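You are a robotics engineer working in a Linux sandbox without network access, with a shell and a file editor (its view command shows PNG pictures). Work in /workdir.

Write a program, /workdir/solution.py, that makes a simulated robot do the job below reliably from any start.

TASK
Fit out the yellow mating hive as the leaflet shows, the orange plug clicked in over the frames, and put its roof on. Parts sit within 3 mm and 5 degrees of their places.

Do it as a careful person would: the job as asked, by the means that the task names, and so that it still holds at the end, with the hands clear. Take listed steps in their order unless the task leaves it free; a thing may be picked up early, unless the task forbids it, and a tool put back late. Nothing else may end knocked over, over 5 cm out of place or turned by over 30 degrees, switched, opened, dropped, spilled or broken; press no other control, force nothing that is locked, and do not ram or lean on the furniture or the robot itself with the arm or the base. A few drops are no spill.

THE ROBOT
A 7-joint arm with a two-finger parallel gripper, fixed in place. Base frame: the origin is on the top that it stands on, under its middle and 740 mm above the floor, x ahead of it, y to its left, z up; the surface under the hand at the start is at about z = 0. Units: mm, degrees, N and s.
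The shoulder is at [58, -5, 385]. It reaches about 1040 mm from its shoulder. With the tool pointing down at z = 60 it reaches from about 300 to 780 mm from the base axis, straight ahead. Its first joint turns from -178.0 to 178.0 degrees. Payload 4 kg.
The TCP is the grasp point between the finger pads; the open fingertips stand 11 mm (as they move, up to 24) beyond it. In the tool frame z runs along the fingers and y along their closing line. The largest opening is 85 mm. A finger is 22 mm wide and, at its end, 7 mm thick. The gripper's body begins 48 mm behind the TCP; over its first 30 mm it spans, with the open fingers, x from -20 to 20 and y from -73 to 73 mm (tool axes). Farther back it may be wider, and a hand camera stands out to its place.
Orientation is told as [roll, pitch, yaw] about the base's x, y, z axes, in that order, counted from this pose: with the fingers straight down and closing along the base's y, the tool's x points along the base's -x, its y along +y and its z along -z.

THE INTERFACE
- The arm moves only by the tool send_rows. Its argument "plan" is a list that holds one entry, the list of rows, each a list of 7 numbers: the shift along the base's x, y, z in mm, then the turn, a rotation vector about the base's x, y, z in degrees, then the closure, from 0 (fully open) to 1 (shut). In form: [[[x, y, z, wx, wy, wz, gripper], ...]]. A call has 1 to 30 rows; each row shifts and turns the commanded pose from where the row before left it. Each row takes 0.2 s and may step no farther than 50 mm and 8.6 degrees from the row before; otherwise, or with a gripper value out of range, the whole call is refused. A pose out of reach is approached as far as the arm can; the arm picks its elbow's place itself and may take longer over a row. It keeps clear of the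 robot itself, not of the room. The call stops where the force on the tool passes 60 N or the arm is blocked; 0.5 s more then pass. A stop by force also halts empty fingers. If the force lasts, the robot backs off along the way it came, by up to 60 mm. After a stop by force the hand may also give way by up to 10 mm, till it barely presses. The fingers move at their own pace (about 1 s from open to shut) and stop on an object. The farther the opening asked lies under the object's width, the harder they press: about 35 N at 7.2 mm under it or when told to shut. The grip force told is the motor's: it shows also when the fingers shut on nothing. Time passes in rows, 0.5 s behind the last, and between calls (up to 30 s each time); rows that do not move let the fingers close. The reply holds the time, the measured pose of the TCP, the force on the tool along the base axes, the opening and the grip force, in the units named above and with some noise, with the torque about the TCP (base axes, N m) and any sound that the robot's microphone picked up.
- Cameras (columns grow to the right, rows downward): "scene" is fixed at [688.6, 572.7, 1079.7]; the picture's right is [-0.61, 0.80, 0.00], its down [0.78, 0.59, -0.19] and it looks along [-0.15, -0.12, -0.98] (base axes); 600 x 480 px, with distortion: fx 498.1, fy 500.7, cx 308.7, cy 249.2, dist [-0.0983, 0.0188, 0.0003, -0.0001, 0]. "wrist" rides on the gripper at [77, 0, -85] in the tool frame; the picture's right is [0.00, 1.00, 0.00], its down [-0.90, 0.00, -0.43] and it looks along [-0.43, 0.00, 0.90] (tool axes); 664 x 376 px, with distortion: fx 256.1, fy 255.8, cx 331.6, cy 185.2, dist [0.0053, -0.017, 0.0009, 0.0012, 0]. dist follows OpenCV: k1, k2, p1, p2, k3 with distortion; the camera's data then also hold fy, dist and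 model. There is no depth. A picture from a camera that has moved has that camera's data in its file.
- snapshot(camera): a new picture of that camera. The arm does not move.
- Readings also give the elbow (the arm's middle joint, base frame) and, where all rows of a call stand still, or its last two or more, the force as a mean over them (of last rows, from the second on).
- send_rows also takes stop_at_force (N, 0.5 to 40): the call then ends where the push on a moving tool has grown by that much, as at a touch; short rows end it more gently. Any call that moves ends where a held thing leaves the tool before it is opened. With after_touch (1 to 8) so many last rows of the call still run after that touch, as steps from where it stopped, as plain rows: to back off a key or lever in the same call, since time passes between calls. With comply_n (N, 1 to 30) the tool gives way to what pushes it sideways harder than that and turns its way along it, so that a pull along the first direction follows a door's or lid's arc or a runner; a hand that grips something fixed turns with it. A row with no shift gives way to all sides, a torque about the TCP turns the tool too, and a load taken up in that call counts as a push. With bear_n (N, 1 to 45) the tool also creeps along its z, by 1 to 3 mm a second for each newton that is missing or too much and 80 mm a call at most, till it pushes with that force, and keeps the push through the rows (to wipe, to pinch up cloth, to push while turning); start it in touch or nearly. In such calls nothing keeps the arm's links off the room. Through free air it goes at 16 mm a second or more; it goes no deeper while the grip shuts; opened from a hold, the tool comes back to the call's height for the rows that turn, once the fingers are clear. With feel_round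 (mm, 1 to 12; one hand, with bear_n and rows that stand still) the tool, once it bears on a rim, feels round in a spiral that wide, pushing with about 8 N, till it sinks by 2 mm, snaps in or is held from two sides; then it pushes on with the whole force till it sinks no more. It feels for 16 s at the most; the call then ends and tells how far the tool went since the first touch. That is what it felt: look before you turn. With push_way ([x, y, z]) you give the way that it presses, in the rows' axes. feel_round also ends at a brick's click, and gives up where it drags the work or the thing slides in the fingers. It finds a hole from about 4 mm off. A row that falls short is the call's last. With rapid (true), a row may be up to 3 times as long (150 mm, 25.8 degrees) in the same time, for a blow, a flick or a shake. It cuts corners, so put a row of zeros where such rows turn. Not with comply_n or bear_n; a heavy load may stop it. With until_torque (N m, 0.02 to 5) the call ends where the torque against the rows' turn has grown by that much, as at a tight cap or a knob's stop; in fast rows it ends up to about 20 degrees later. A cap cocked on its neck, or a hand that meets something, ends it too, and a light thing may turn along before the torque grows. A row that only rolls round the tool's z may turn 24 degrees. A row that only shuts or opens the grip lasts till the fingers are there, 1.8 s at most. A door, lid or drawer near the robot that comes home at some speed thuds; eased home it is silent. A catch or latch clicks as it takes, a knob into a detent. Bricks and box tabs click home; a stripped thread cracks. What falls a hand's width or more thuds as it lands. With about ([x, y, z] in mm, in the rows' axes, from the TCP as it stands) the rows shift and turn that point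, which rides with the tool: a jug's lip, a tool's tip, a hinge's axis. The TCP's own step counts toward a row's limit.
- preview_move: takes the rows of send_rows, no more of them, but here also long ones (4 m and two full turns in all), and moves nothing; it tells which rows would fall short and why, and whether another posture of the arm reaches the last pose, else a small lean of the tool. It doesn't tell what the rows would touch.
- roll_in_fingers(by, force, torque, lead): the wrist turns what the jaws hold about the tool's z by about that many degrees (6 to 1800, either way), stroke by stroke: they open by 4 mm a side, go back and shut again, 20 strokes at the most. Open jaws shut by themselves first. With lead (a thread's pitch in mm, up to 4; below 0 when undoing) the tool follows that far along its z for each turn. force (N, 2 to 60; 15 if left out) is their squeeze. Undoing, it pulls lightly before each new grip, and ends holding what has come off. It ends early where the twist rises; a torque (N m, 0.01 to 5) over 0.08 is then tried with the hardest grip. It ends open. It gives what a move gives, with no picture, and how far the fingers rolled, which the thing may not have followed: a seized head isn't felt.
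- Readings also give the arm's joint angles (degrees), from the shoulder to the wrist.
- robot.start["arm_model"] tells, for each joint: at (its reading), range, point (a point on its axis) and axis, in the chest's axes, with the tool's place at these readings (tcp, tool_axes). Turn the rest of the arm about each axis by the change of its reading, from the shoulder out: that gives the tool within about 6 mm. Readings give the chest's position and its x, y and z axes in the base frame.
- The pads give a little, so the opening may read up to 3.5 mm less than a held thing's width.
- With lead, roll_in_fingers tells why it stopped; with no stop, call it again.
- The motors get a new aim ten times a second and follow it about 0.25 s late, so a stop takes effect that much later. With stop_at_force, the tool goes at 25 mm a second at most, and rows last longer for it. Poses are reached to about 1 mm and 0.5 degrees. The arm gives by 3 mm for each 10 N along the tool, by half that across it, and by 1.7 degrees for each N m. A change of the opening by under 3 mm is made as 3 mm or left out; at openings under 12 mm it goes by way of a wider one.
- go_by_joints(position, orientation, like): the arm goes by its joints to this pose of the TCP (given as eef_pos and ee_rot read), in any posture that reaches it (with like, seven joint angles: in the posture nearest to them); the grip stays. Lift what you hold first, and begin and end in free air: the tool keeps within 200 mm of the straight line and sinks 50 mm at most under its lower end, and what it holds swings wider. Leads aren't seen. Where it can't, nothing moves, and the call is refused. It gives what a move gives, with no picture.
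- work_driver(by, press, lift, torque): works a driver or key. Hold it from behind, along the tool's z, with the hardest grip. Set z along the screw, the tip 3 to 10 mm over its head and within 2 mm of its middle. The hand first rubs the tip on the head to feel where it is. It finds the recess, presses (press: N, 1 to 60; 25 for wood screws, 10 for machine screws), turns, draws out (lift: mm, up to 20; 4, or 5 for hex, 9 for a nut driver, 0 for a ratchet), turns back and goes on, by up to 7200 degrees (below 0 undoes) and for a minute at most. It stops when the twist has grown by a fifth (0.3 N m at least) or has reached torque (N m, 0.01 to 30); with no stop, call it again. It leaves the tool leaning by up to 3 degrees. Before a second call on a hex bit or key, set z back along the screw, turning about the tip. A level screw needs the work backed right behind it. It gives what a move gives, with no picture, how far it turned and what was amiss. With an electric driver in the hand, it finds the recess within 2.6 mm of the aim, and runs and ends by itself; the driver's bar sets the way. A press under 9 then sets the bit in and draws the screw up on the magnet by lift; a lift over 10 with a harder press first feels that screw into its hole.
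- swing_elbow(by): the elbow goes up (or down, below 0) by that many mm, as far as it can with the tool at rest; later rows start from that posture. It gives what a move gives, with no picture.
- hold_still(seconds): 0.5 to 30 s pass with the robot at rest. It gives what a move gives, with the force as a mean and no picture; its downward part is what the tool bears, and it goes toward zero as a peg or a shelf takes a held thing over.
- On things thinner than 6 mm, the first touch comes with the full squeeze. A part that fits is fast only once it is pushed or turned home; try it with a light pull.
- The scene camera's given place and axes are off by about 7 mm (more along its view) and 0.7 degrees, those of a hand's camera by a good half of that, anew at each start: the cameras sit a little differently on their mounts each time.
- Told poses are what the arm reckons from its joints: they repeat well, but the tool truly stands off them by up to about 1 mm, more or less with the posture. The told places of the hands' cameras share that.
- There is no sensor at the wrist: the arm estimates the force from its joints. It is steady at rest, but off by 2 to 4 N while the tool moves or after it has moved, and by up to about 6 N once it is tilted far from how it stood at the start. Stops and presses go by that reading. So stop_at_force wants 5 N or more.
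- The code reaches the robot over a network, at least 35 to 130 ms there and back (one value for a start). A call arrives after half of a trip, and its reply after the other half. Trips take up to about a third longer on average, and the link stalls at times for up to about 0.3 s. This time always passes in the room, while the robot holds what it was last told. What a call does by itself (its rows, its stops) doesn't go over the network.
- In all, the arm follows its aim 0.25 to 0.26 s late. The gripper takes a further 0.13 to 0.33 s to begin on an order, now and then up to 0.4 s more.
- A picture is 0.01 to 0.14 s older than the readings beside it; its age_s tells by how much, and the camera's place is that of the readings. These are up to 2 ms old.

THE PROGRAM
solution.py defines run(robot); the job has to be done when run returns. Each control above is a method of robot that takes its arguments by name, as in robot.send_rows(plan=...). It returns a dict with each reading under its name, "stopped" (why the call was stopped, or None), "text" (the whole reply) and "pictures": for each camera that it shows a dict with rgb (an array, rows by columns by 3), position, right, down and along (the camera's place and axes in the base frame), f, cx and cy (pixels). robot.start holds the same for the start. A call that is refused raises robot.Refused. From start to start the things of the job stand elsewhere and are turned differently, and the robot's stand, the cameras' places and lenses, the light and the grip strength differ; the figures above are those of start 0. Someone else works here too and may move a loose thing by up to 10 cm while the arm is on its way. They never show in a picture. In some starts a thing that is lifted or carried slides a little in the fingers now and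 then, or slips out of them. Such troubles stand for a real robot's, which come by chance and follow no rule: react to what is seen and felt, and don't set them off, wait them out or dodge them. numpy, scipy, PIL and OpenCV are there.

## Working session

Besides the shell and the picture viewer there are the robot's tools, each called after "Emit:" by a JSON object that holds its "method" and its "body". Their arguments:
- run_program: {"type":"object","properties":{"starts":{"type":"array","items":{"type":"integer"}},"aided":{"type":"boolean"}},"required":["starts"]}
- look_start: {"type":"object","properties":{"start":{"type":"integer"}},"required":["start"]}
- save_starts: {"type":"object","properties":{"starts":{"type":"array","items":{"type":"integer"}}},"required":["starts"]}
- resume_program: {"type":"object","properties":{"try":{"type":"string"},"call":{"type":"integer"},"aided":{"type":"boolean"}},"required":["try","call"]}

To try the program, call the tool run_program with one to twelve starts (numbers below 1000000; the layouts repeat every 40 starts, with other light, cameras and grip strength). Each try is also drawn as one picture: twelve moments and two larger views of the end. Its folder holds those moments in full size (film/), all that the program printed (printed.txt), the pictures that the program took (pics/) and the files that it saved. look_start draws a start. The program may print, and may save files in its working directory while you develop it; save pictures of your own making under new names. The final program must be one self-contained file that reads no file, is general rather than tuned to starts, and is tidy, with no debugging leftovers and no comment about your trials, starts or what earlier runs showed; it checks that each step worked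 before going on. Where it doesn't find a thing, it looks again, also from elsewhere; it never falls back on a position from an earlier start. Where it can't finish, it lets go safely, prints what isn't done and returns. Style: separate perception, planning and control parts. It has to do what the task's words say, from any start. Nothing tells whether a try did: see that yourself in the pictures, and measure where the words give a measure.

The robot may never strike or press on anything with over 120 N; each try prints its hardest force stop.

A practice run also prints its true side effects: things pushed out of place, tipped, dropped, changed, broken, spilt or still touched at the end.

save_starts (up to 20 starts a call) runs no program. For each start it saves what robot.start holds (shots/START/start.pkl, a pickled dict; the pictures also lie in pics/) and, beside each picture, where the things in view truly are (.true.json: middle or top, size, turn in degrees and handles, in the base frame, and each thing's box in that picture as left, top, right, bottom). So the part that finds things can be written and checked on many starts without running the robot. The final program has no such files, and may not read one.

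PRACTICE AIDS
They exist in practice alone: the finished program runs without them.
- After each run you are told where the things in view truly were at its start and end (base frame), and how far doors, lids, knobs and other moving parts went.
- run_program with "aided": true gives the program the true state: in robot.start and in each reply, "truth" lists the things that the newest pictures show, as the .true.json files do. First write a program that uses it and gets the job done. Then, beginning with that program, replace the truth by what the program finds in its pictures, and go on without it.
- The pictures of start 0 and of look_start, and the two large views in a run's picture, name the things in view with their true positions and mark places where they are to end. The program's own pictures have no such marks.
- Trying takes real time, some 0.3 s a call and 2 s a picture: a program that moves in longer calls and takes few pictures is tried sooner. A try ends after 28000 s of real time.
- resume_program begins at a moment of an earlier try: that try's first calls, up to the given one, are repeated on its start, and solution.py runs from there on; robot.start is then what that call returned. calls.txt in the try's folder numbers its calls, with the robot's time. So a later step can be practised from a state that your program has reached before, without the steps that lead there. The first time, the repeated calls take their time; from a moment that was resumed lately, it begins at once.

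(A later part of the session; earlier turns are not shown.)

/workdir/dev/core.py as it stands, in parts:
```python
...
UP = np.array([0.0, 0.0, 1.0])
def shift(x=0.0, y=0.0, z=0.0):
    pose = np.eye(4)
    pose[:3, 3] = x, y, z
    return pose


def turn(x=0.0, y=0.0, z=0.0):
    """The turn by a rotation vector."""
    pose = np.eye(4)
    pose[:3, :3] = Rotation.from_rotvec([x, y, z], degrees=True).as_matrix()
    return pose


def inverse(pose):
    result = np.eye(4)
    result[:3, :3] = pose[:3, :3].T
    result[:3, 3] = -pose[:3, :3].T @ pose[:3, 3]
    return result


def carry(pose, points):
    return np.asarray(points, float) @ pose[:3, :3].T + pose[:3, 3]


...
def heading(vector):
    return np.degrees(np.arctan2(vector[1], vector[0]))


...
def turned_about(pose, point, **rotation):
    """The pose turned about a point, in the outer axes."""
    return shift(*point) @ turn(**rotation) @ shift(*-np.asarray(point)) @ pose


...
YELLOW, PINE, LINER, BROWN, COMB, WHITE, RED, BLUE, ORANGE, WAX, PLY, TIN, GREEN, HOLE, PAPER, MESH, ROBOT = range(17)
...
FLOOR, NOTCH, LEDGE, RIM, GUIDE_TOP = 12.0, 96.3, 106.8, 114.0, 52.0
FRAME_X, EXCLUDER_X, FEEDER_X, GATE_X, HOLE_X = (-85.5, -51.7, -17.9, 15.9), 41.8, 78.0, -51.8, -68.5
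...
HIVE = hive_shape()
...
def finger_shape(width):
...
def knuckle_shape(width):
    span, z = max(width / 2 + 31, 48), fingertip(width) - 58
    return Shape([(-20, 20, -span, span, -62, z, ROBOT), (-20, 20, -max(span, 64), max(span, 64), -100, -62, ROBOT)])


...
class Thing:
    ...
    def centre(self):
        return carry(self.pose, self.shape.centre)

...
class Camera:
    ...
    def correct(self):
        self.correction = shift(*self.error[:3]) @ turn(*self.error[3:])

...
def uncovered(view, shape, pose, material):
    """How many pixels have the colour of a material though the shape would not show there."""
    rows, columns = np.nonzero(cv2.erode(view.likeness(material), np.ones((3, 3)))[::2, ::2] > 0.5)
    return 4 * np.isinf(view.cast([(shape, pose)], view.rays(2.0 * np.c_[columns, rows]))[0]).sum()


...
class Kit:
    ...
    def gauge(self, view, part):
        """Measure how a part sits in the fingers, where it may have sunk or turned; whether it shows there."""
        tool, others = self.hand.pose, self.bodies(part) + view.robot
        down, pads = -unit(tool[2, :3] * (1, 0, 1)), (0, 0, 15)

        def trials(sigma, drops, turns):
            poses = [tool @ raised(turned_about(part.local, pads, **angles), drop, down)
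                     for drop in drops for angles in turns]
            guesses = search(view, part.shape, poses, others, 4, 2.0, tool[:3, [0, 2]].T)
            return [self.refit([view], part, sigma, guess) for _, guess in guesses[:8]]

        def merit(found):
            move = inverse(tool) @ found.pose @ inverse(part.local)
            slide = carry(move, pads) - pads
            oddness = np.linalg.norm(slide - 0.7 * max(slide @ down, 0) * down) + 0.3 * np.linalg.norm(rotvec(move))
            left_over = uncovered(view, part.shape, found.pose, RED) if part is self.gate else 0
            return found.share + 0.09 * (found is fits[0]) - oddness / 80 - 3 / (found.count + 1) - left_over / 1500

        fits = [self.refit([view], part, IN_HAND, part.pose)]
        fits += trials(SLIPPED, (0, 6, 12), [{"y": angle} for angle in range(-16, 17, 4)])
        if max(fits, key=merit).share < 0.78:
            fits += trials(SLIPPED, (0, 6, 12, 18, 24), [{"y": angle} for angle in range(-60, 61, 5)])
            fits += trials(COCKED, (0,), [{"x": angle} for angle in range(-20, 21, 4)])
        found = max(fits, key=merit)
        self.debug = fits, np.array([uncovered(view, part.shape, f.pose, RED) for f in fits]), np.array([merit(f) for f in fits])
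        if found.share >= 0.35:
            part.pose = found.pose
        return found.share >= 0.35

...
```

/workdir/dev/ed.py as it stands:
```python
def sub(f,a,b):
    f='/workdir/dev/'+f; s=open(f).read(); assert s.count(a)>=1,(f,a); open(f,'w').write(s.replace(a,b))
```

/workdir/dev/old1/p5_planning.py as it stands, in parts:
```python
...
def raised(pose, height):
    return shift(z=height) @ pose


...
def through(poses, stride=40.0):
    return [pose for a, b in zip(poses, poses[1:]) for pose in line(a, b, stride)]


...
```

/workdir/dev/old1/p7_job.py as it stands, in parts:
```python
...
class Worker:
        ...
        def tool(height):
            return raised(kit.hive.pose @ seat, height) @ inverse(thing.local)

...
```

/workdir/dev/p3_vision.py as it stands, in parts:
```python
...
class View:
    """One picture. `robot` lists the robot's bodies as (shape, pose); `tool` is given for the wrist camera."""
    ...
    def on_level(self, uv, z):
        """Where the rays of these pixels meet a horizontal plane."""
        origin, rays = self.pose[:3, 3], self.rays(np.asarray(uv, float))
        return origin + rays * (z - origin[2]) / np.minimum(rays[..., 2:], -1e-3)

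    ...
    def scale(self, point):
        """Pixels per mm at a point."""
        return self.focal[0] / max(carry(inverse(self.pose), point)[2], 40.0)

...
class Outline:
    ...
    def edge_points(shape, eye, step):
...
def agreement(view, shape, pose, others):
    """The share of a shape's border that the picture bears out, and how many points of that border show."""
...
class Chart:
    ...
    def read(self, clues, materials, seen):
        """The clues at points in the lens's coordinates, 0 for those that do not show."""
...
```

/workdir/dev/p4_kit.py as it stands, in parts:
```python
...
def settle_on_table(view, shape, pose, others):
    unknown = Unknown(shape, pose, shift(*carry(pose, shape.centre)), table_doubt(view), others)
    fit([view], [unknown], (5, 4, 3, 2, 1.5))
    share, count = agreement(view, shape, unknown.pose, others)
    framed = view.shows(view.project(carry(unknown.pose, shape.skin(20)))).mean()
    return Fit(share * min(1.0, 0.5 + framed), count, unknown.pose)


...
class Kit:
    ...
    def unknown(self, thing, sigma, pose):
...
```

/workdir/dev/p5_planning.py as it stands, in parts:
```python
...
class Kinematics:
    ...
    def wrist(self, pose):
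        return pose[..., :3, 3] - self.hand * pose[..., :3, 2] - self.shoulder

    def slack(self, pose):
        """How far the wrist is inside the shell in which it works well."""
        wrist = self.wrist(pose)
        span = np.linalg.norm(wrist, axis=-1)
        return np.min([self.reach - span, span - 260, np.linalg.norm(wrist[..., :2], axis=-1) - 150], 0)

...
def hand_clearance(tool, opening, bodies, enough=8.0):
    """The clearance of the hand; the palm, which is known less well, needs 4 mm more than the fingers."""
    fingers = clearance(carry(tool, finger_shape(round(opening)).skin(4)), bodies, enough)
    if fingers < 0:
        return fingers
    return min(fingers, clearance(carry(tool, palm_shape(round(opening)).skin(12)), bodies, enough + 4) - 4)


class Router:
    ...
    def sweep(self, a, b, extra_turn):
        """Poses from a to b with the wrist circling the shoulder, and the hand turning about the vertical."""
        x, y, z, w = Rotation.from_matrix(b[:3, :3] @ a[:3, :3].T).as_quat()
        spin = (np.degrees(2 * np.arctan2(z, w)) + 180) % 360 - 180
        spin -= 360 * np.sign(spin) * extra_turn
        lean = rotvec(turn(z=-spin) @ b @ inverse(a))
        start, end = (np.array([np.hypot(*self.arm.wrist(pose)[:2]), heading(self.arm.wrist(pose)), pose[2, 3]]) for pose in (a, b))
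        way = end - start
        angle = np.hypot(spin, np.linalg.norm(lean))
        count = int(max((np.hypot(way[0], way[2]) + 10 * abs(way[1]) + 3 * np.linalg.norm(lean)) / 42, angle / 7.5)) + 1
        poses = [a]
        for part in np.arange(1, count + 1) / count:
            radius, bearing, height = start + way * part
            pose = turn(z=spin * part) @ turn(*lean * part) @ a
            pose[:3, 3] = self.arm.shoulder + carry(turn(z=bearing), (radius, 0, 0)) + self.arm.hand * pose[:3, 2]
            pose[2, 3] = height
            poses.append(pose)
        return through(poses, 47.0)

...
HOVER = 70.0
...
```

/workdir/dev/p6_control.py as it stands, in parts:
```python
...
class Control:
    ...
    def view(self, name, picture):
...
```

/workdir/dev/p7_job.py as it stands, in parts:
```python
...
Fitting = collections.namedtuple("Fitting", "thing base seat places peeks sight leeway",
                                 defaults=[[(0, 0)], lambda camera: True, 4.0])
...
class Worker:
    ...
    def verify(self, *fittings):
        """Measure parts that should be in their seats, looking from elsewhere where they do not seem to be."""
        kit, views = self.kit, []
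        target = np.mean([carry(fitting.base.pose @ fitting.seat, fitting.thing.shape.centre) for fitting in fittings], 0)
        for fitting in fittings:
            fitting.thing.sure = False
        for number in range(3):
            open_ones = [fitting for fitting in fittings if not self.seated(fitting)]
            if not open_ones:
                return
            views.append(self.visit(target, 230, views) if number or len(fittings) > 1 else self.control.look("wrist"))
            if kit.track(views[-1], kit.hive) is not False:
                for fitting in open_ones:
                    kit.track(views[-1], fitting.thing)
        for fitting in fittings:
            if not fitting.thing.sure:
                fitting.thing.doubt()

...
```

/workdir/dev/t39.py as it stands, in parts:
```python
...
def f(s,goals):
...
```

```bash
cd /workdir/dev; cat p3_vision.py; cat mk.py build.sh; sed -n 258,266p p5_planning.py
```

```text
# =============================================================================
# Perception: pictures, outlines of the models in them, search and fitting
# =============================================================================

WRIST_MOUNT = shift(76.9, 0.0, -84.1) @ turn(-19.99, -19.95, 88.38)
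SWELL = 0.6  # px by which blur and bevels may move a whole silhouette in or out

# Per material: hue and its spread (degrees), least and most saturation, least and most brightness.
# Brightness counts from the table's for coloured materials, and from that of the surroundings for grey ones.
COLOURS = {
    YELLOW: (46, 8, 0.34, 1.0, 0.4, 9), PINE: (36, 9, 0.18, 0.48, 0.6, 9), LINER: (29, 8, 0.26, 0.62, 0.15, 1.6),
    BROWN: (23, 7, 0.22, 0.62, 0.2, 1.6), COMB: (39, 11, 0.42, 1.0, 0.2, 9), WHITE: (0, 999, 0.0, 0.16, 1.1, 9),
    RED: (0, 12, 0.27, 1.0, 0.3, 9), BLUE: (215, 14, 0.33, 1.0, 0.1, 9), ORANGE: (25, 8, 0.5, 1.0, 0.7, 9),
    WAX: (41, 9, 0.33, 0.8, 0.7, 9), PLY: (39, 10, 0.15, 0.44, 0.98, 9), TIN: (0, 999, 0.0, 0.2, 1.04, 9),
    GREEN: (150, 35, 0.1, 1.0, 0.0, 0.8), HOLE: (0, 999, 0.0, 1.0, 0.0, 0.85), PAPER: (0, 999, 0.0, 0.15, 1.1, 9),
}

# Shades are counted in steps of redness, blueness, brightness (as logarithms) and grain.
SHADES, SHADE_STEP, SHADE_ZERO = (36, 30, 12, 5), np.array([0.04, 0.08, 0.22, 0.077]), np.array([14, 20, 12, 0])


def ramp(value, width):
    return np.clip(0.5 + value / width, 0, 1)


def lookup(image, uv, interpolation=cv2.INTER_LINEAR):
    """Image values at an array of pixel positions with at least two leading axes."""
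    flat = uv.reshape(len(uv), -1, 2).astype(np.float32)
    values = cv2.remap(image, flat, None, interpolation, borderMode=cv2.BORDER_REPLICATE)
    return values.reshape(uv.shape[:-1] + image.shape[2:])


def likeness_to(material, hue, saturation, brightness):
    """How well colours suit a material, from 0 to 1."""
    own, spread, pale, vivid, dark, bright = COLOURS[material]
    return (ramp(spread - np.abs((hue - own + 180) % 360 - 180), 8) * ramp(saturation - pale + 0.1 * (pale == 0), 0.1)
            * ramp(vivid - saturation + 0.1 * (vivid == 1), 0.1) * ramp(brightness - dark, 0.2)
            * ramp(bright - brightness, 0.3)).astype(np.float32)


class Camera:
    """What is known of the error in a camera's told pose, and of the colours that it gives the materials."""

    def __init__(self, sigma):
        self.sigma, self.greys = np.array(sigma, float), []
        self.palette = np.zeros((len(MATERIALS) + 1,) + SHADES, np.float32)
        self.reset()

    def reset(self):
        self.error, self.correction, self.calibrated = np.zeros(6), np.eye(4), False

    def correct(self):
        self.correction = shift(*self.error[:3]) @ turn(*self.error[3:])

    @property
    def grey(self):
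        """The colour of the table."""
        return np.median(self.greys, axis=0) if self.greys else np.full(3, 0.45)

    def balanced(self, rgb):
        """Hue, saturation and brightness of an image, less the camera's cast; the table's brightness is 1."""
        gain = (self.grey.mean() / self.grey * [0.97, 1.0, 1.02]) ** 0.7
        hue, saturation, value = cv2.split(cv2.cvtColor((rgb * gain).astype(np.float32), cv2.COLOR_RGB2HSV))
        return hue, saturation, value / np.float32(self.grey.max())

    def odds(self):
        """Log frequencies of each material's shades: loose ones for a part in new light, and strict ones."""
        counts = self.palette / (self.palette.sum((1, 2, 3, 4), keepdims=True) + 1e-9)
        near, far = (gaussian_filter(counts, spread, mode="nearest").reshape(len(counts), -1)
                     for spread in ((0, 0.7, 0.7, 1.3, 0.6), (0, 1.8, 1.5, 3.5, 0.8)))
        red, blue, green, _ = ((np.indices(SHADES).reshape(4, -1).T + 0.5 - SHADE_ZERO) * SHADE_STEP).T
        colours = self.balanced(np.maximum(np.exp(np.dstack([red + green, green, blue + green])) - 0.02, 0))
        loose = 0.3 * near + 0.3 * far
        for material in set(COLOURS) - {WHITE, TIN, PAPER, HOLE}:
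            likeness = likeness_to(material, *colours)[0]
            loose[material] += 0.4 * likeness / likeness.sum()
        return np.log(loose + 1e-5), np.log(0.9 * near + 0.1 * far + 2e-5)


class View:
    """One picture. `robot` lists the robot's bodies as (shape, pose); `tool` is given for the wrist camera."""

    def __init__(self, picture, camera, robot, tool=None):
        self.camera, self.robot, self.tool = camera, robot, tool
        self.told = shift(*picture["position"])
        self.told[:3, :3] = Rotation.from_matrix(np.c_[picture["right"], picture["down"], picture["along"]]).as_matrix()
        if tool is not None:
            self.told = tool @ WRIST_MOUNT
        self.focal = np.array([picture["f"], picture.get("fy", picture["f"])])
        self.middle = np.array([picture["cx"], picture["cy"]])
        self.dist = np.array(picture.get("dist", np.zeros(5)), float)
        rgb = np.asarray(picture["rgb"], np.float32) / 255
        self.size = np.array(rgb.shape[1::-1])
        self.light = rgb ** 2
        smooth = cv2.GaussianBlur(rgb, (0, 0), 0.7)
        _, saturation, value = cv2.split(cv2.cvtColor(smooth, cv2.COLOR_RGB2HSV))
        grey = (saturation < 0.22) & (value > 0.2)
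        if grey.sum() > 500:
            camera.greys.append(np.median(smooth[grey], axis=0))
        self.level, self.hsv, self.maps = float(camera.grey.max()), camera.balanced(smooth), {}

    @property
    def pose(self):
        return self.told @ self.camera.correction

    def distort(self, xy):
        k1, k2, p1, p2, k3 = self.dist
        x, y = xy[..., 0], xy[..., 1]
        r = np.minimum(x * x + y * y, 3.0)
        scale = 1 + r * (k1 + r * (k2 + r * k3))
        return np.stack([x * scale + 2 * p1 * x * y + p2 * (r + 2 * x * x),
                         y * scale + 2 * p2 * x * y + p1 * (r + 2 * y * y)], -1)

    def project(self, points):
        local = carry(inverse(self.pose), points)
        return self.distort(local[..., :2] / np.maximum(local[..., 2:], 1.0)) * self.focal + self.middle

    def rays(self, uv):
        seen = (uv - self.middle) / self.focal
        xy = seen.copy()
        for _ in range(8):
            xy += seen - self.distort(xy)
        return unit(np.concatenate([xy, np.ones_like(xy[..., :1])], -1)) @ self.pose[:3, :3].T

    def on_level(self, uv, z):
        """Where the rays of these pixels meet a horizontal plane."""
        origin, rays = self.pose[:3, 3], self.rays(np.asarray(uv, float))
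        return origin + rays * (z - origin[2]) / np.minimum(rays[..., 2:], -1e-3)

    def shows(self, uv, border=4):
        return np.all((uv > border) & (uv < self.size - 1 - border), -1)

    def scale(self, point):
        """Pixels per mm at a point."""
        return self.focal[0] / max(carry(inverse(self.pose), point)[2], 40.0)

    def likeness(self, material):
        """How well each pixel's colour suits a material, from 0 to 1."""
        if material not in self.maps:
            hue, saturation, brightness = self.hsv
            if material in (WHITE, TIN, PAPER):
                brightness = brightness / (cv2.blur(cv2.blur(brightness, (71, 71)), (71, 71)) + 1e-3)
            self.maps[material] = likeness_to(material, hue, saturation, brightness)
        return self.maps[material]

    def suits(self, materials, uv):
        """The likeness of each row of pixel positions to that row's material."""
        result = np.zeros(uv.shape[:-1], np.float32)
        for material in set(materials.tolist()) & set(COLOURS):
            rows = materials == material
            result[rows] = lookup(self.likeness(material), uv[rows])
        return result

    def cast(self, bodies, rays):
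        """Distance, material, face and body number of what each ray meets first."""
        origin, count = self.pose[:3, 3], len(rays)
        depth, material = np.full(count, np.inf), np.full(count, BACKGROUND)
        face, body = np.zeros(count, int), np.full(count, -1)
        for number, (shape, pose) in enumerate(bodies):
            towards = carry(pose, shape.centre) - origin
            near = np.flatnonzero(towards @ towards - (rays @ towards) ** 2 < shape.radius ** 2)
            if len(near):
                hit = shape.cast(carry(inverse(pose), origin), rays[near] @ pose[:3, :3])
                first = hit[0] < depth[near]
                rows = near[first]
                depth[rows], material[rows], face[rows], body[rows] = hit[0][first], hit[1][first], hit[2][first], number
        return depth, material, face, body


class Outline:
    """Points on the visible edges of a shape, with the materials expected on the two sides of each."""

    def __init__(self, view, shape, pose, others, spacing=5.0, gap=1.3):
        eye = view.pose[:3, 3]
        points, along = self.edge_points(shape, carry(inverse(pose), eye), spacing / view.scale(carry(pose, shape.centre)))
        world = carry(pose, points)
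        uv = view.project(world)
        tangent = view.project(world + 0.2 * along @ pose[:3, :3].T) - uv
        keep = view.shows(uv) & (np.linalg.norm(tangent, axis=1) > 0.02)
        depth = np.linalg.norm(world - eye, axis=1)
        keep[keep] = view.cast([(shape, pose)], unit(world[keep] - eye))[0] > depth[keep] - 0.3
        points, uv, depth, normal = points[keep], uv[keep], depth[keep], unit(tangent[keep])[:, ::-1] * (1, -1)
        offsets = np.array([-gap, gap, -2.4 * gap, 2.4 * gap])
        rays = view.rays(uv[:, None] + offsets[:, None] * normal[:, None]).reshape(-1, 3)
        far, material, face, body = (a.reshape(-1, 4) for a in view.cast([(shape, pose)] + others, rays))
        mine = body == 0
        edge = (material[:, 0] != material[:, 1]) | (face[:, 0] != face[:, 1]) | (body[:, 0] != body[:, 1])
        edge &= mine[:, :2].any(1) & ~(mine & (material >= MESH))[:, :2].any(1)
        hidden = ((body > 0) & (far < depth[:, None] - 0.5)).any(1)
        # Of points that crowd together on the same edge in the picture, one is enough.
        cells = np.c_[uv // (0.7 * spacing), np.round(normal * np.where(mine[:, :1], 1, -1)),
                      material[:, 0] != material[:, 1], edge, hidden]
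        edge &= np.isin(np.arange(len(uv)), np.unique(cells @ 9.0 ** np.array([9, 5, 4, 3, 2, 1, 0]), True)[1])
        keep = edge & ~hidden
        self.hidden = (edge & hidden).sum()
        flip = ~mine[keep, 0]
        self.points, self.uv, self.scale = points[keep], uv[keep], view.focal[0] / depth[keep]
        self.normal = np.where(flip[:, None], -normal[keep], normal[keep])
        self.inner = np.where(flip, material[keep, 1], material[keep, 0])
        self.outer = np.where(flip, material[keep, 0], material[keep, 1])
        self.clean = ((face[:, :2] == face[:, 2:]) & (material[:, :2] == material[:, 2:])).all(1)[keep]
        self.border, self.silhouette = self.inner != self.outer, ~mine[keep, :2].all(1)

    @staticmethod
    def edge_points(shape, eye, step):
        lines, points, along = [shape.edges], [], []
        for x, y, radius, z0, z1, material in shape.rods:
            angle = np.linspace(0, 2 * np.pi, max(12, int(8 * radius / step)), endpoint=False)
            for z in (z1,) if material == HOLE else (z0, z1):
                points.append(np.c_[x + radius * np.cos(angle), y + radius * np.sin(angle), 0 * angle + z])
                along.append(np.c_[-np.sin(angle), np.cos(angle), 0 * angle])
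            away = np.hypot(eye[0] - x, eye[1] - y)
            if away > radius and material != HOLE:
                for a in np.arctan2(eye[1] - y, eye[0] - x) + np.array([-1, 1]) * np.arccos(radius / away):
                    lines.append([[(x + radius * np.cos(a), y + radius * np.sin(a), z) for z in (z0, z1)]])
        lines = np.concatenate(lines)
        span = lines[:, 1] - lines[:, 0]
        counts = np.round(np.linalg.norm(span, axis=1) / step + 0.1).astype(int)
        line = np.repeat(np.arange(len(lines)), counts)
        part = (np.arange(len(line)) - np.repeat(np.cumsum(counts) - counts, counts) + 0.5) / counts[line]
        return np.vstack(points + [lines[line, 0] + part[:, None] * span[line]]), np.vstack(along + [unit(span[line])])

    def match(self, view, reach):
        """The offset along each normal to the best picture edge within reach (px), and that edge's merit."""
        steps = np.arange(-reach - 2.5, reach + 2.6, 0.5)
        uv = self.uv[:, None] + steps[:, None] * self.normal[:, None]
        across = self.normal[:, None, ::-1] * (1, -1)
        profile = sum(lookup(view.light, uv + k * across, cv2.INTER_CUBIC) for k in (-1.2, 0, 1.2)) / 3
        slope = np.linalg.norm(profile[:, 5:-3] - profile[:, 3:-5], axis=2)
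        before = np.linalg.norm(profile[:, 4:-4] - profile[:, 2:-6], axis=2)
        after = np.linalg.norm(profile[:, 6:-2] - profile[:, 4:-4], axis=2)
        strength = np.minimum(slope / (profile[:, 4:-4].mean(2) + 0.15 * view.level ** 2) / 0.3, 1.5)
        own, other = view.suits(self.inner, uv), view.suits(self.outer, uv)
        colour = np.where(self.border[:, None], own[:, :-8] * (1 - 0.6 * own[:, 8:]) + 0.3 * other[:, 8:],
                          0.7 * np.minimum(own[:, :-8], own[:, 8:]))
        merit = (slope >= before) * (slope > after) * strength * (0.15 + colour)
        best = (merit * np.exp(-(steps[4:-4] / (reach + 0.5)) ** 2)).argmax(1)
        a, b, c, merit = (values[np.arange(len(best)), best] for values in (before, slope, after, merit))
        return steps[4:-4][best] + np.clip(0.25 * (a - c) / (a - 2 * b + c - 1e-9), -0.3, 0.3), merit


def agreement(view, shape, pose, others):
    """The share of a shape's border that the picture bears out, and how many points of that border show."""
    outline = Outline(view, shape, pose, others, spacing=2.5)
    count = int(outline.border.sum())
    if count < 6:
        return 0.0, 0
    tolerance = np.maximum(0.55 * outline.scale, 1.1 if view.tool is None or view.camera.calibrated else 2.2)
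    offset, merit = outline.match(view, round(min(tolerance.max() + 0.9, 3)))
    if outline.silhouette.sum() > 40:
        offset -= outline.silhouette * np.clip(np.median(offset[outline.silhouette]), -SWELL, SWELL)
    good = ramp(merit - 0.25, 0.25) * ramp(tolerance - np.abs(offset), 0.8)
    return good[outline.border].sum() / (count + 6), count


def uncovered(view, shape, pose, material):
    """How many pixels have the colour of a material though the shape would not show there."""
    rows, columns = np.nonzero(cv2.erode(view.likeness(material), np.ones((3, 3)))[::2, ::2] > 0.5)
    return 4 * np.isinf(view.cast([(shape, pose)], view.rays(2.0 * np.c_[columns, rows]))[0]).sum()


def search(view, shape, poses, others, span, gap=3.0, axes=((1, 0, 0), (0, 1, 0))):
    """Slide each pose by up to `span` along two axes; the best (score, pose) of each, best first."""
    results, axes = [], np.array(axes, float)
    for pose in poses:
        scale = view.scale(carry(pose, shape.centre))
        spacing = np.clip(shape.radius * scale / 14, 2.5, 12)
        outline = Outline(view, shape, pose, others, spacing, gap)
        rows = np.flatnonzero(outline.border)
        if len(rows) < 8:
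            continue
        count = int(min(span * scale / (0.7 * gap), 20)) + 1
        grid = np.stack(np.meshgrid(*[np.linspace(-span, span, 2 * count + 1)] * 2), -1).reshape(-1, 2)
        world = carry(pose, outline.points[rows])
        motion = np.stack([view.project(world + axis) - outline.uv[rows] for axis in axes], 1)
        uv = outline.uv[rows, None] + grid @ motion
        inside, outside = (uv + side * gap * outline.normal[rows, None] for side in (-1, 1))
        inner, outer = outline.inner[rows], outline.outer[rows]
        score = view.suits(inner, inside) - 0.7 * view.suits(inner, outside)
        known = np.isin(outer, list(COLOURS))[:, None]
        score = np.where(known, (score + view.suits(outer, outside) - 0.7 * view.suits(outer, inside)) / 2, score)
        score = (score * view.shows(uv, 0)).sum(0) / (len(rows) + 0.3 * outline.hidden + 4)
        results.append((score.max(), shift(*(grid[score.argmax()] @ axes)) @ pose))
    return sorted(results, key=lambda result: -result[0])


class Unknown:
    """A pose to be fitted: it may leave `start` by steps of size `sigma` along and about the axes of `pivot`."""

    def __init__(self, shape, start, pivot, sigma, others):
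        self.shape, self.start, self.pivot, self.others = shape, start, pivot, others
        self.sigma, self.error = np.array(sigma, float), np.zeros(6)

    @property
    def pose(self):
        return self.pivot @ shift(*self.error[:3]) @ turn(*self.error[3:]) @ inverse(self.pivot) @ self.start


def fit(views, unknowns, reaches=(4, 3, 2, 1.5, 1.5), calibrate=False):
    """Move the unknown poses, and with `calibrate` the cameras too, until model edges lie on picture edges."""
    blocks = [(unknown.error, unknown.sigma) for unknown in unknowns]
    cameras = list({view.camera: 0 for view in views if calibrate})
    blocks += [(camera.error, camera.sigma) for camera in cameras]
    column = {id(error): 6 * i for i, (error, _) in enumerate(blocks)}
    pairs = list(itertools.product(views, unknowns))
    prior = np.concatenate([sigma for _, sigma in blocks] + [np.full(len(pairs), SWELL)]) ** -2.0
    for reach in reaches:
        jacobians, offsets, weights = [], [], []
        for number, (view, unknown) in enumerate(pairs):
            outline = Outline(view, unknown.shape, unknown.pose, unknown.others + view.robot,
                              np.clip(unknown.shape.radius * view.scale(unknown.pose[:3, 3]) / 20, 2.5, 6))
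            if len(outline.uv) < 6:
                continue
            offset, merit = outline.match(view, reach)
            world = carry(unknown.pose, outline.points)
            pull = np.stack([np.sum((view.project(world + 0.1 * axis) - outline.uv) * outline.normal, 1) / 0.1
                             for axis in np.eye(3)], 1)
            jacobian = np.zeros((len(world), len(prior)))
            jacobian[:, 6 * len(blocks) + number] = outline.silhouette
            pivot = unknown.pivot @ shift(*unknown.error[:3])
            for error, frame, sign in ((unknown.error, pivot, 1), (view.camera.error, view.pose, -1)):
                if id(error) in column:
                    moment = np.radians(np.cross(world - frame[:3, 3], pull))
                    start = column[id(error)]
                    jacobian[:, start:start + 6] = sign * np.hstack([pull @ frame[:3, :3], moment @ frame[:3, :3]])
            jacobians.append(jacobian)
            offsets.append(offset)
            weights.append(np.minimum(merit / 0.4, 1) ** 2 * np.where(outline.clean, 1.0, 0.3))
        if not jacobians:
            return
        jacobian, offset, weight = np.vstack(jacobians), np.concatenate(offsets), np.concatenate(weights)
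        state, step = np.concatenate([error for error, _ in blocks] + [np.zeros(len(pairs))]), np.zeros(len(prior))
        for tolerance in reach * np.array([0.8, 0.5, 0.35, 0.3]):
            weighted = jacobian.T * (2 * weight / (1 + ((offset - jacobian @ step) / tolerance) ** 2) ** 2)
            step = np.linalg.solve(weighted @ jacobian + np.diag(prior), weighted @ offset - prior * state)
        for i, (error, _) in enumerate(blocks):
            error += step[6 * i:6 * i + 6]
        for camera in cameras:
            camera.correct()



def reconcile(views, sightings, unknown):
    """Find the cameras' errors and the one pose that explain the poses in which a shape seems to stand."""
    cameras = list(dict.fromkeys(view.camera for view in views))
    points, sigma = unknown.shape.skin(40), np.array([owner.sigma for owner in [unknown] + cameras])
    seen = [view.project(carry(pose, points)) for view, pose in zip(views, sightings)]

    def residuals(scaled):
        for owner, error in zip([unknown] + cameras, scaled.reshape(-1, 6) * sigma):
            owner.error[:] = error
        for camera in cameras:
            camera.correct()
        misses = [(view.project(carry(unknown.pose, points)) - uv)[view.shows(uv)] for view, uv in zip(views, seen)]
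        return np.r_[np.vstack(misses).ravel() / 2, scaled]
    residuals(least_squares(residuals, np.zeros(sigma.size), loss="soft_l1").x)


# =============================================================================
# Perception: the search for a part that has fallen and may lie in any pose
# =============================================================================

class Chart:
    """A picture without its distortion, at half its size, beside what the known bodies would show there."""

    def __init__(self, view, bodies):
        self.view, self.eye, self.size = view, view.pose[:3, 3], view.size // 2
        self.lens = np.c_[np.diag(np.r_[view.focal / 2, 0])[:, :2], np.r_[view.middle / 2, 1]] @ inverse(view.pose)[:3]
        pixels = np.dstack(np.meshgrid(*[np.arange(size) for size in self.size], [1.0]))
        rays = pixels.reshape(-1, 3) @ np.linalg.inv(self.lens[:, :3]).T
        depth, material, _, _ = view.cast(bodies + view.robot, unit(rays))
        self.depth, self.material = (depth / np.linalg.norm(rays, axis=1)).astype(np.float32), material
        rgb = np.sqrt(view.light) + 0.02
        red, green, blue = np.log(cv2.split(cv2.GaussianBlur(rgb, (0, 0), 0.9)))
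        grain = cv2.blur(np.abs(np.log(rgb[..., 1]) - cv2.GaussianBlur(green, (0, 0), 1.2)), (5, 5))
        traits = np.dstack([red - green, blue - green, green, np.sqrt(np.abs(grain))])
        uv = view.project(self.eye + 100 * rays).reshape(*self.size[::-1], 2)
        steps = lookup(traits, uv).reshape(-1, 4) / SHADE_STEP + SHADE_ZERO
        self.shade = np.ravel_multi_index(steps.astype(int).T, SHADES, mode="clip")
        self.clues = None

    def learn(self, but=()):
        """Add the picture's colours to those that the camera knows for each material."""
        plan, kernel = self.material.reshape(self.size[::-1]).astype(np.float32), np.ones((3, 3))
        plain = (cv2.erode(plan, kernel) == cv2.dilate(plan, kernel)).ravel()
        palette = self.view.camera.palette.reshape(len(MATERIALS) + 1, -1)
        for material in np.setdiff1d(self.material[plain], but).astype(int):
            shades = self.shade[plain & (self.material == material)]
            palette[material] += np.bincount(shades, minlength=palette.shape[1]) / np.sqrt(len(shades))

    def weigh(self, odds):
        """For each material, how much better each pixel suits it than what is expected there, from -1 to 1."""
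        sought, expected = odds
        self.clues = np.clip((sought[:, self.shade] - expected[self.material, self.shade]) / 2.5, -1, 1)
        return self

    def read(self, clues, materials, seen):
        """The clues at points in the lens's coordinates, 0 for those that do not show."""
        column, row, depth = seen[..., 0, :], seen[..., 1, :], np.maximum(seen[..., 2, :], 1)
        column, row = (column / depth + 0.5).astype(np.int32), (row / depth + 0.5).astype(np.int32)
        inside = (column > 0) & (column < self.size[0]) & (row > 0) & (row < self.size[1]) & (depth > 60)
        pixel = (row * self.size[0] + column) * inside
        return clues.take(materials * len(self.depth) + pixel) * (inside & (depth < self.depth[pixel] + 2))


FLIPS = [turn(x=180), turn(y=180), turn(z=180), turn(x=90), turn(x=-90)]
SIGHTS = Rotation.random(300, random_state=0).apply(UP)


@functools.lru_cache(None)
def aspects(shape):
    """For each direction of sight: points spread over what shows of a shape, their materials, and that area."""
    points, materials, areas = [], [], []
    rank = np.arange(2500)
    disc = shape.radius * np.sqrt(rank / len(rank))[:, None] * np.c_[np.cos(2.39996 * rank), np.sin(2.39996 * rank)]
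    for sight in SIGHTS:
        rays = unit(disc @ np.linalg.svd([sight])[2][1:] - 1000 * sight)
        depth, material, _ = shape.cast(shape.centre + 1000 * sight, rays)
        hits = np.flatnonzero(np.isfinite(depth))
        picks = np.random.default_rng(0).choice(hits, 240, replace=len(hits) < 240)
        points.append(np.c_[1000 * sight + depth[picks, None] * rays[picks], np.ones(len(picks))].T)
        materials.append(material[picks])
        areas.append(len(hits))
    return np.array(points, np.float32), np.array(materials), np.array(areas) / max(areas)


class Quest:
    """Searches a box of space for the poses of a shape that best explain what is new in several charts."""

    CELL = 4.0

    def __init__(self, charts, shape, bodies, centre, span):
        self.charts, self.shape, self.random = charts, shape, np.random.default_rng(0)
        self.low, self.centre, self.span = np.r_[centre - span - shape.radius, -10], centre, span
        self.solid = np.zeros(((np.r_[centre + span + shape.radius, 260] - self.low) // self.CELL).astype(int), bool)
        self.solid[:, :, :2] = True
        for other, pose in bodies:
            for low, high in zip(other.low[:len(other.boxes)] + 1.8, other.high - 1.7):
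                inner = np.stack(np.meshgrid(*map(np.arange, low, high, [3.0] * 3)), -1).reshape(-1, 3)
                self.solid.flat[self.cells(carry(pose, inner))] = True
        self.skin = self.random.permutation(shape.skin(6))[:120] - shape.centre

    def cells(self, points):
        steps = np.moveaxis((points - self.low) / self.CELL, -1, 0).astype(int)
        return np.ravel_multi_index(steps, self.solid.shape, mode="clip")

    def rate(self, poses, count=240):
        """Scores for poses of the shape's middle, from that many points in each chart."""
        points, materials, areas = aspects(self.shape)
        turns, middles = poses[:, :3, :3], poses[:, :3, 3]
        skin = self.skin[:count] @ turns.transpose(0, 2, 1) + middles[:, None]
        scores = -2.0 * self.solid.take(self.cells(skin)).mean(1)
        for chart in self.charts:
            sight = (np.einsum("nij,ni->nj", turns, chart.eye - middles) @ SIGHTS.T).argmax(1)
            seen = (chart.lens @ poses).astype(np.float32) @ points[sight, :, :count]
            clues = chart.read(chart.clues, materials[sight, :count], seen)
            nearness = (260 / np.maximum(seen[:, 2].mean(1), 150)) ** 2
            scores += clues.mean(1) * areas[sight] * nearness / len(self.charts)
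        return scores

    def sites(self, count):
        """Places for the shape's middle, drawn by how much the pictures speak for them."""
        steps = np.arange(-self.span, self.span, 8.0)
        sites = np.stack(np.meshgrid(self.centre[0] + steps, self.centre[1] + steps, np.arange(4, 180, 8.0), [1.0]))
        sites, support = sites.reshape(4, -1), 0
        for chart in self.charts:
            clues = chart.clues[np.unique(self.shape.material)].max(0).reshape(chart.size[::-1])
            size = 0.12 * self.shape.radius * chart.view.scale(np.r_[self.centre, 50])
            support = support + chart.read(cv2.GaussianBlur(clues, (0, 0), size), 0, chart.lens @ sites)
        weight = np.maximum(support, 1e-3).astype(float) ** 4
        return sites[:3, self.random.choice(len(weight), count, p=weight / weight.sum())].T

    def climb(self, poses, size, count):
        """Each pose, or a better one at about this angle (radians) from it; the best first, without repeats."""
        tries = np.repeat(poses[:, None], 30, axis=1)
        steps = self.random.normal(0, size, (len(tries), 30, 6)) * np.linspace(0, 1, 30)[:, None] ** 0.5
        turns = Rotation.from_rotvec(steps[..., 3:].reshape(-1, 3)).as_matrix().reshape(-1, 30, 3, 3)
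        tries[..., :3, :3] = turns @ tries[..., :3, :3]
        tries[..., :3, 3] += 0.5 * self.shape.radius * steps[..., :3]
        scores = self.rate(tries.reshape(-1, 4, 4), count).reshape(-1, 30)
        order = np.argsort(-scores.max(1))
        poses = tries[order, scores.argmax(1)[order]]
        traits = (poses[:, :3] / (1, 1, 1, 0.5 * self.shape.radius)).reshape(len(poses), -1)
        return poses[~np.tril(cdist(traits, traits) < 0.35, -1).any(1)]

    def best(self, hints):
        """The best poses that climbs from the hints and from many chance poses arrive at."""
        poses = np.tile(np.eye(4), (30000, 1, 1))
        poses[:, :3, :3] = Rotation.random(len(poses), random_state=0).as_matrix()
        poses[:, :3, 3] = self.sites(len(poses))
        poses = poses[np.argsort(-self.rate(poses, 40))]
        for keep, size, count in ((800, 0.3, 40), (600, 0.2, 40), (400, 0.15, 60), (200, 0.1, 60)):
            poses = self.climb(poses[:keep], size, count)
        flipped = [pose @ flip for pose in poses[:20] for flip in FLIPS]
        poses = np.array([hint @ shift(*self.shape.centre) for hint in hints] + flipped + list(poses[:80]))
        for size, count in ((0.12, 80), (0.08, 80), (0.05, 120), (0.03, 240), (0.02, 240)):
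            poses = self.climb(poses, size, count)[:round(1000 * size) + 20]
        return poses @ shift(*-self.shape.centre)
# usage: mk.py [state=path] [only=a,b] [exp=file] [save=0]  -> development build of solution.py
import sys,base64,glob,pickle
a=dict(x.split('=') for x in sys.argv[1:])
core=''.join(open(f).read() for f in sorted(glob.glob('/workdir/dev/p[0-9]_*.py')))
open('/workdir/dev/core.py','w').write(core)
st=base64.b64encode(open(a['state'],'rb').read()).decode() if 'state' in a else ''
if st: print('resume at call',pickle.load(open(a['state'],'rb'))['calls'])
s=core+f"\nSTATE={st!r}\nONLY={a['only'].split(',') if 'only' in a else None}\nSAVE={a.get('save','1')}\n"+open('/workdir/dev/hook.py').read()
if 'exp' in a: s+='\n'+open(a['exp']).read()
compile(s,'s','exec'); open('/workdir/solution.py','w').write(s)
#!/bin/bash
cd /workdir/dev; cat p[0-9]_*.py > core.py; cp core.py ../solution.py


def grips_of(shape, handles):
    return [grip for handle in handles for grip in grips_at(shape, handle)]


HOVER = 70.0
SLANTS = [carry(turn(z=yaw), (1, 0, 1)) for yaw in range(0, 360, 45)]
```

```bash
cd /workdir/dev; export OMP_NUM_THREADS=1; python - <<'E'
from ed import sub
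sub('p4_kit.py','''        self.debug = fits, np.array([uncovered(view, part.shape, f.pose, RED) for f in fits]), np.array([merit(f) for f in fits])
''','')
sub('p3_vision.py','''            camera.correct()



def reconcile''','''            camera.correct()


def reconcile''')
sub('mk.py',"open('/workdir/dev/core.py','w')","""key='        found = max(fits, key=merit)\\n'; assert core.count(key)==1
core=core.replace(key,key+'        self.debug = fits, np.array([uncovered(view, part.shape, f.pose, RED) for f in fits]), np.array([merit(f) for f in fits])\\n')
open('/workdir/dev/core.py','w')""")
E
awk 'length>120{print FILENAME":"FNR": "$0}' p[0-9]_*.py; python -m pyflakes --version; python -m pycodestyle --version
```

```text
p3_vision.py:167:                 depth[rows], material[rows], face[rows], body[rows] = hit[0][first], hit[1][first], hit[2][first], number
p3_vision.py:176:         points, along = self.edge_points(shape, carry(inverse(pose), eye), spacing / view.scale(carry(pose, shape.centre)))
p4_kit.py:51:     peak = (patch == cv2.dilate(patch, np.ones((7, 7)))) & (patch > 0.03) & (np.hypot(x - centre[0], y - centre[1]) < span)
p4_kit.py:237:         self.hive.sure = all(agreement(view, HIVE, unknown.pose, unknown.others + view.robot)[0] > 0.55 for view in views)
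p4_kit.py:300:         turns = [turn(z=yaw) @ like for yaw in step * np.arange(-(50 // step), 50 // step + 1)] if like is not None else [
p5_planning.py:16:         self.upper, self.fore, self.hand = np.diff([self.shoulder[2], self.points[3, 2], self.points[5, 2], self.tool[2, 3]])
p5_planning.py:27:             frame[:, :3, :3] = frame[:, :3, :3] @ (np.eye(3) + np.sin(angle[:, i]) * cross + (1 - np.cos(angle[:, i])) * cross @ cross)
p5_planning.py:148:         start, end = (np.array([np.hypot(*self.arm.wrist(pose)[:2]), heading(self.arm.wrist(pose)), pose[2, 3]]) for pose in (a, b))
p5_planning.py:476:                     path = through([raised(tool, HOVER), tool, shift(*stroke) @ tool, shift(*stroke + HOVER * UP) @ tool], 15)
p5_planning.py:477:                     if all(hand_clearance(raised(step, 5), 0, bodies) > 3 and self.arm.slack(step) > 0 for step in path):
p5_planning.py:501:             goal = shift(*carry(turn(z=bearing), (distance, 0, 0))) @ turned_about(home, carry(home, HIVE.centre), z=yaw)
p6_control.py:83:             if "blocked" not in stop or self.arm.slack(self.pose) > 60 or np.linalg.norm(self.reading["force"] - idle) > 15:
p6_control.py:136:             return View(picture, self.cameras[name], [(finger_shape(opening), tool), (knuckle_shape(opening), tool)], tool)
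p7_job.py:27:         Fitting(kit.gate, kit.hive, shift(GATE_X, -74.5, FLOOR) @ turn(x=1.2), slots, [(0, -8)], lambda camera: camera[1] < -8),
p7_job.py:220:         target = np.mean([carry(fitting.base.pose @ fitting.seat, fitting.thing.shape.centre) for fitting in fittings], 0)
python3.13: No module named pyflakes
python3.13: No module named pycodestyle
```

```bash
cd /workdir/dev; export OMP_NUM_THREADS=1; python - <<'E'
from ed import sub
sub('p3_vision.py','''                depth[rows], material[rows], face[rows], body[rows] = hit[0][first], hit[1][first], hit[2][first], number
''','''                depth[rows], material[rows], face[rows] = (values[first] for values in hit)
                body[rows] = number
''')
sub('p3_vision.py','''        eye = view.pose[:3, 3]
        points, along = self.edge_points(shape, carry(inverse(pose), eye), spacing / view.scale(carry(pose, shape.centre)))
''','''        eye, step = view.pose[:3, 3], spacing / view.scale(carry(pose, shape.centre))
        points, along = self.edge_points(shape, carry(inverse(pose), eye), step)
''')
sub('p4_kit.py','''    peak = (patch == cv2.dilate(patch, np.ones((7, 7)))) & (patch > 0.03) & (np.hypot(x - centre[0], y - centre[1]) < span)
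''','''    peak = (patch == cv2.dilate(patch, np.ones((7, 7)))) & (patch > 0.03)
    peak &= np.hypot(x - centre[0], y - centre[1]) < span
''')
sub('p4_kit.py','''        self.hive.sure = all(agreement(view, HIVE, unknown.pose, unknown.others + view.robot)[0] > 0.55 for view in views)
''','''        shares = [agreement(view, HIVE, unknown.pose, unknown.others + view.robot)[0] for view in views]
        self.hive.sure = bool(min(shares) > 0.55)
''')
sub('p4_kit.py','''        turns = [turn(z=yaw) @ like for yaw in step * np.arange(-(50 // step), 50 // step + 1)] if like is not None else [
            turn(z=yaw) @ rest for rest in thing.rests
            for yaw in np.arange(0, max(thing.period, 1) if abs(rest[2, 2]) > 0.99 else 360, step)]
        turns = [shift(*-carry(pose, middle)[:2]) @ pose for pose in turns]
        fits = [] if like is None else [settle_on_table(view, shape, like, others)]
''','''        if like is None:
            fits, turns = [], [turn(z=yaw) @ rest for rest in thing.rests
                               for yaw in np.arange(0, max(thing.period, 1) if abs(rest[2, 2]) > 0.99 else 360, step)]
        else:
            fits = [settle_on_table(view, shape, like, others)]
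            turns = [turn(z=yaw) @ like for yaw in step * np.arange(-(50 // step), 50 // step + 1)]
        turns = [shift(*-carry(pose, middle)[:2]) @ pose for pose in turns]
''')
sub('p5_planning.py','''        self.upper, self.fore, self.hand = np.diff([self.shoulder[2], self.points[3, 2], self.points[5, 2], self.tool[2, 3]])
''','''        self.upper, self.fore, self.hand = np.diff([*self.points[[1, 3, 5], 2], self.tool[2, 3]])
''')
sub('p5_planning.py','''            frame[:, :3, :3] = frame[:, :3, :3] @ (np.eye(3) + np.sin(angle[:, i]) * cross + (1 - np.cos(angle[:, i])) * cross @ cross)
''','''            joint = np.eye(3) + np.sin(angle[:, i]) * cross + (1 - np.cos(angle[:, i])) * cross @ cross
            frame[:, :3, :3] = frame[:, :3, :3] @ joint
''')
sub('p5_planning.py','''        start, end = (np.array([np.hypot(*self.arm.wrist(pose)[:2]), heading(self.arm.wrist(pose)), pose[2, 3]]) for pose in (a, b))
''','''        start, end = (np.array([np.hypot(*self.arm.wrist(pose)[:2]), heading(self.arm.wrist(pose)), pose[2, 3]])
                      for pose in (a, b))
''')
sub('p5_planning.py','''                    path = through([raised(tool, HOVER), tool, shift(*stroke) @ tool, shift(*stroke + HOVER * UP) @ tool], 15)
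                    if all(hand_clearance(raised(step, 5), 0, bodies) > 3 and self.arm.slack(step) > 0 for step in path):
                        return tool, shift(*stroke) @ tool
''','''                    drawn = shift(*stroke) @ tool
                    if all(hand_clearance(raised(step, 5), 0, bodies) > 3 and self.arm.slack(step) > 0
                           for step in through([raised(tool, HOVER), tool, drawn, raised(drawn, HOVER)], 15)):
                        return tool, drawn
''')
sub('p5_planning.py','''            goal = shift(*carry(turn(z=bearing), (distance, 0, 0))) @ turned_about(home, carry(home, HIVE.centre), z=yaw)
''','''            goal = turned_about(home, carry(home, HIVE.centre), z=yaw)
            goal[:3, 3] += carry(turn(z=bearing), (distance, 0, 0))
''')
sub('p6_control.py','''            if "blocked" not in stop or self.arm.slack(self.pose) > 60 or np.linalg.norm(self.reading["force"] - idle) > 15:
''','''            pushed = np.linalg.norm(self.reading["force"] - idle) > 15
            if "blocked" not in stop or pushed or self.arm.slack(self.pose) > 60:
''')
sub('p6_control.py','''            return View(picture, self.cameras[name], [(finger_shape(opening), tool), (knuckle_shape(opening), tool)], tool)
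''','''            hand = [(finger_shape(opening), tool), (knuckle_shape(opening), tool)]
            return View(picture, self.cameras[name], hand, tool)
''')
sub('p7_job.py','''        Fitting(kit.gate, kit.hive, shift(GATE_X, -74.5, FLOOR) @ turn(x=1.2), slots, [(0, -8)], lambda camera: camera[1] < -8),
''','''        Fitting(kit.gate, kit.hive, shift(GATE_X, -74.5, FLOOR) @ turn(x=1.2), slots,
                [(0, -8)], lambda camera: camera[1] < -8),
''')
sub('p7_job.py','''        target = np.mean([carry(fitting.base.pose @ fitting.seat, fitting.thing.shape.centre) for fitting in fittings], 0)
''','''        target = np.mean([carry(each.base.pose @ each.seat, each.thing.shape.centre) for each in fittings], 0)
''')
E
awk 'length>120{print FILENAME":"FNR": "$0}' p[0-9]_*.py; python mk.py
cat > lint.py <<'E'
import ast,collections,re,glob
src=''.join(open(f).read() for f in sorted(glob.glob('/workdir/dev/p[0-9]_*.py'))); t=ast.parse(src)
words=collections.Counter(re.findall(r'[A-Za-z_]\w*',src))
for n in ast.walk(t):
    if isinstance(n,(ast.FunctionDef,ast.ClassDef)) and words[n.name]<2: print('unused def',n.name)
    if isinstance(n,ast.Attribute) and isinstance(n.ctx,ast.Store) and words[n.attr]<2: print('unused attr',n.attr)
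    if isinstance(n,ast.FunctionDef):
        st={x.id for x in ast.walk(n) if isinstance(x,ast.Name) and isinstance(x.ctx,ast.Store)}|{a.arg for a in n.args.args}
        ld={x.id for x in ast.walk(n) if isinstance(x,ast.Name) and isinstance(x.ctx,ast.Load)}
        if st-ld-{'_','self'}: print('unused local',n.name,st-ld-{'_','self'})
for n in t.body:
    if isinstance(n,(ast.Assign,)):
        for x in ast.walk(n):
            if isinstance(x,ast.Name) and isinstance(x.ctx,ast.Store) and words[x.id]<2: print('unused global',x.id)
    if isinstance(n,(ast.Import,ast.ImportFrom)):
        for a in n.names:
            if words[a.asname or a.name]<2: print('unused import',a.name)
print(len(src.splitlines()),'lines; long:',[i+1 for i,l in enumerate(src.splitlines()) if len(l)>120], 'triple blank', src.count('\n\n\n\n'))
E
python lint.py; cat t25.py | head -30
```

```text
unused def run
unused def on_level
unused local sweep {'x', 'y'}
2508 lines; long: [] triple blank 0
# cases of dropped parts: build the kit, palette and views
from rv import *
from t24 import startview
def getview(w,d,c):
    r=pickle.load(open(f'{d}/v{c:03d}.pkl','rb')); w.control.note(r['reading']); v=w.control.view(r['cam'],r['pic']); v.rgb=r['pic']['rgb']; v.truth=r.get('truth'); v.call=c; return v
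def cases(run):
    d=rundir(run); allc=sorted(int(f[-7:-4]) for f in glob.glob(d+'/v*.pkl')); C=pickle.load(open(d+'/cases.pkl','rb'))
    skip={c for _,cs,_ in C for c in cs}; pal={n:0 for n in ('wrist','scene')}; found={}; done=3
    for i,cs,last in C:
        for c in allc[done:]:
            if c>=cs[0]: break
            done+=1
            if c in skip: continue
            w,v=load(run,c,True)
            if v.tool is not None: 
                for j,P in found.items(): w.kit.things[j].carrier=w.kit.things[j].seat=None; w.kit.things[j].pose=P
            Chart(v,w.kit.bodies()).learn(); n='scene' if v.tool is None else 'wrist'; pal[n]=pal[n]+v.camera.palette
        w,v=load(run,cs[0]); k=w.kit
        found.pop(i,0)
        for j,P in found.items(): k.things[j].carrier=k.things[j].seat=None; k.things[j].pose=P
        old=[x.pose if x.known else None for x in k.things]
        for n in pal: w.control.cameras[n].palette+=pal[n]
        vs=[getview(w,d,c) for c in cs]; t=k.things[i]
        yield w,t,vs,last
        found.update({j:x.pose for j,x in enumerate(k.things) if x.known and x in k.parts and x.carrier is None and (old[j] is None or not np.allclose(old[j],x.pose))})
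def truth_err(t,vs,P):
    c=[np.array(x['centre'])-carry(P,t.shape.centre) for v in vs for x in v.truth or [] if x['name'].split()[-1] in t.name.split() and 'rest' not in x['name']]
    return min(c,key=np.linalg.norm) if c else None
if __name__=='__main__':
    ims=[]
```

```bash
cd /workdir/dev; export OMP_NUM_THREADS=1; grep -l on_level *.py; python - <<'E'
from ed import sub
sub('p3_vision.py','''    def on_level(self, uv, z):
        """Where the rays of these pixels meet a horizontal plane."""
        origin, rays = self.pose[:3, 3], self.rays(np.asarray(uv, float))
        return origin + rays * (z - origin[2]) / np.minimum(rays[..., 2:], -1e-3)

''','')
sub('p5_planning.py','''        x, y, z, w = Rotation.from_matrix(b[:3, :3] @ a[:3, :3].T).as_quat()
''','''        z, w = Rotation.from_matrix(b[:3, :3] @ a[:3, :3].T).as_quat()[2:]
''')
E
python mk.py; python lint.py; df -h /workdir | tail -1; (python t25.py a 18.7 18.9 18.10 18.11 > /tmp/t25.txt 2>&1; ./par.sh dry.py > /tmp/dry0.txt 2>&1) > /dev/null 2>&1 &
```

```text
core.py
core_old.py
p3_vision.py
unused def run
2503 lines; long: [] triple blank 0
/dev/vda        252G  3.9G   78G   5% /
```

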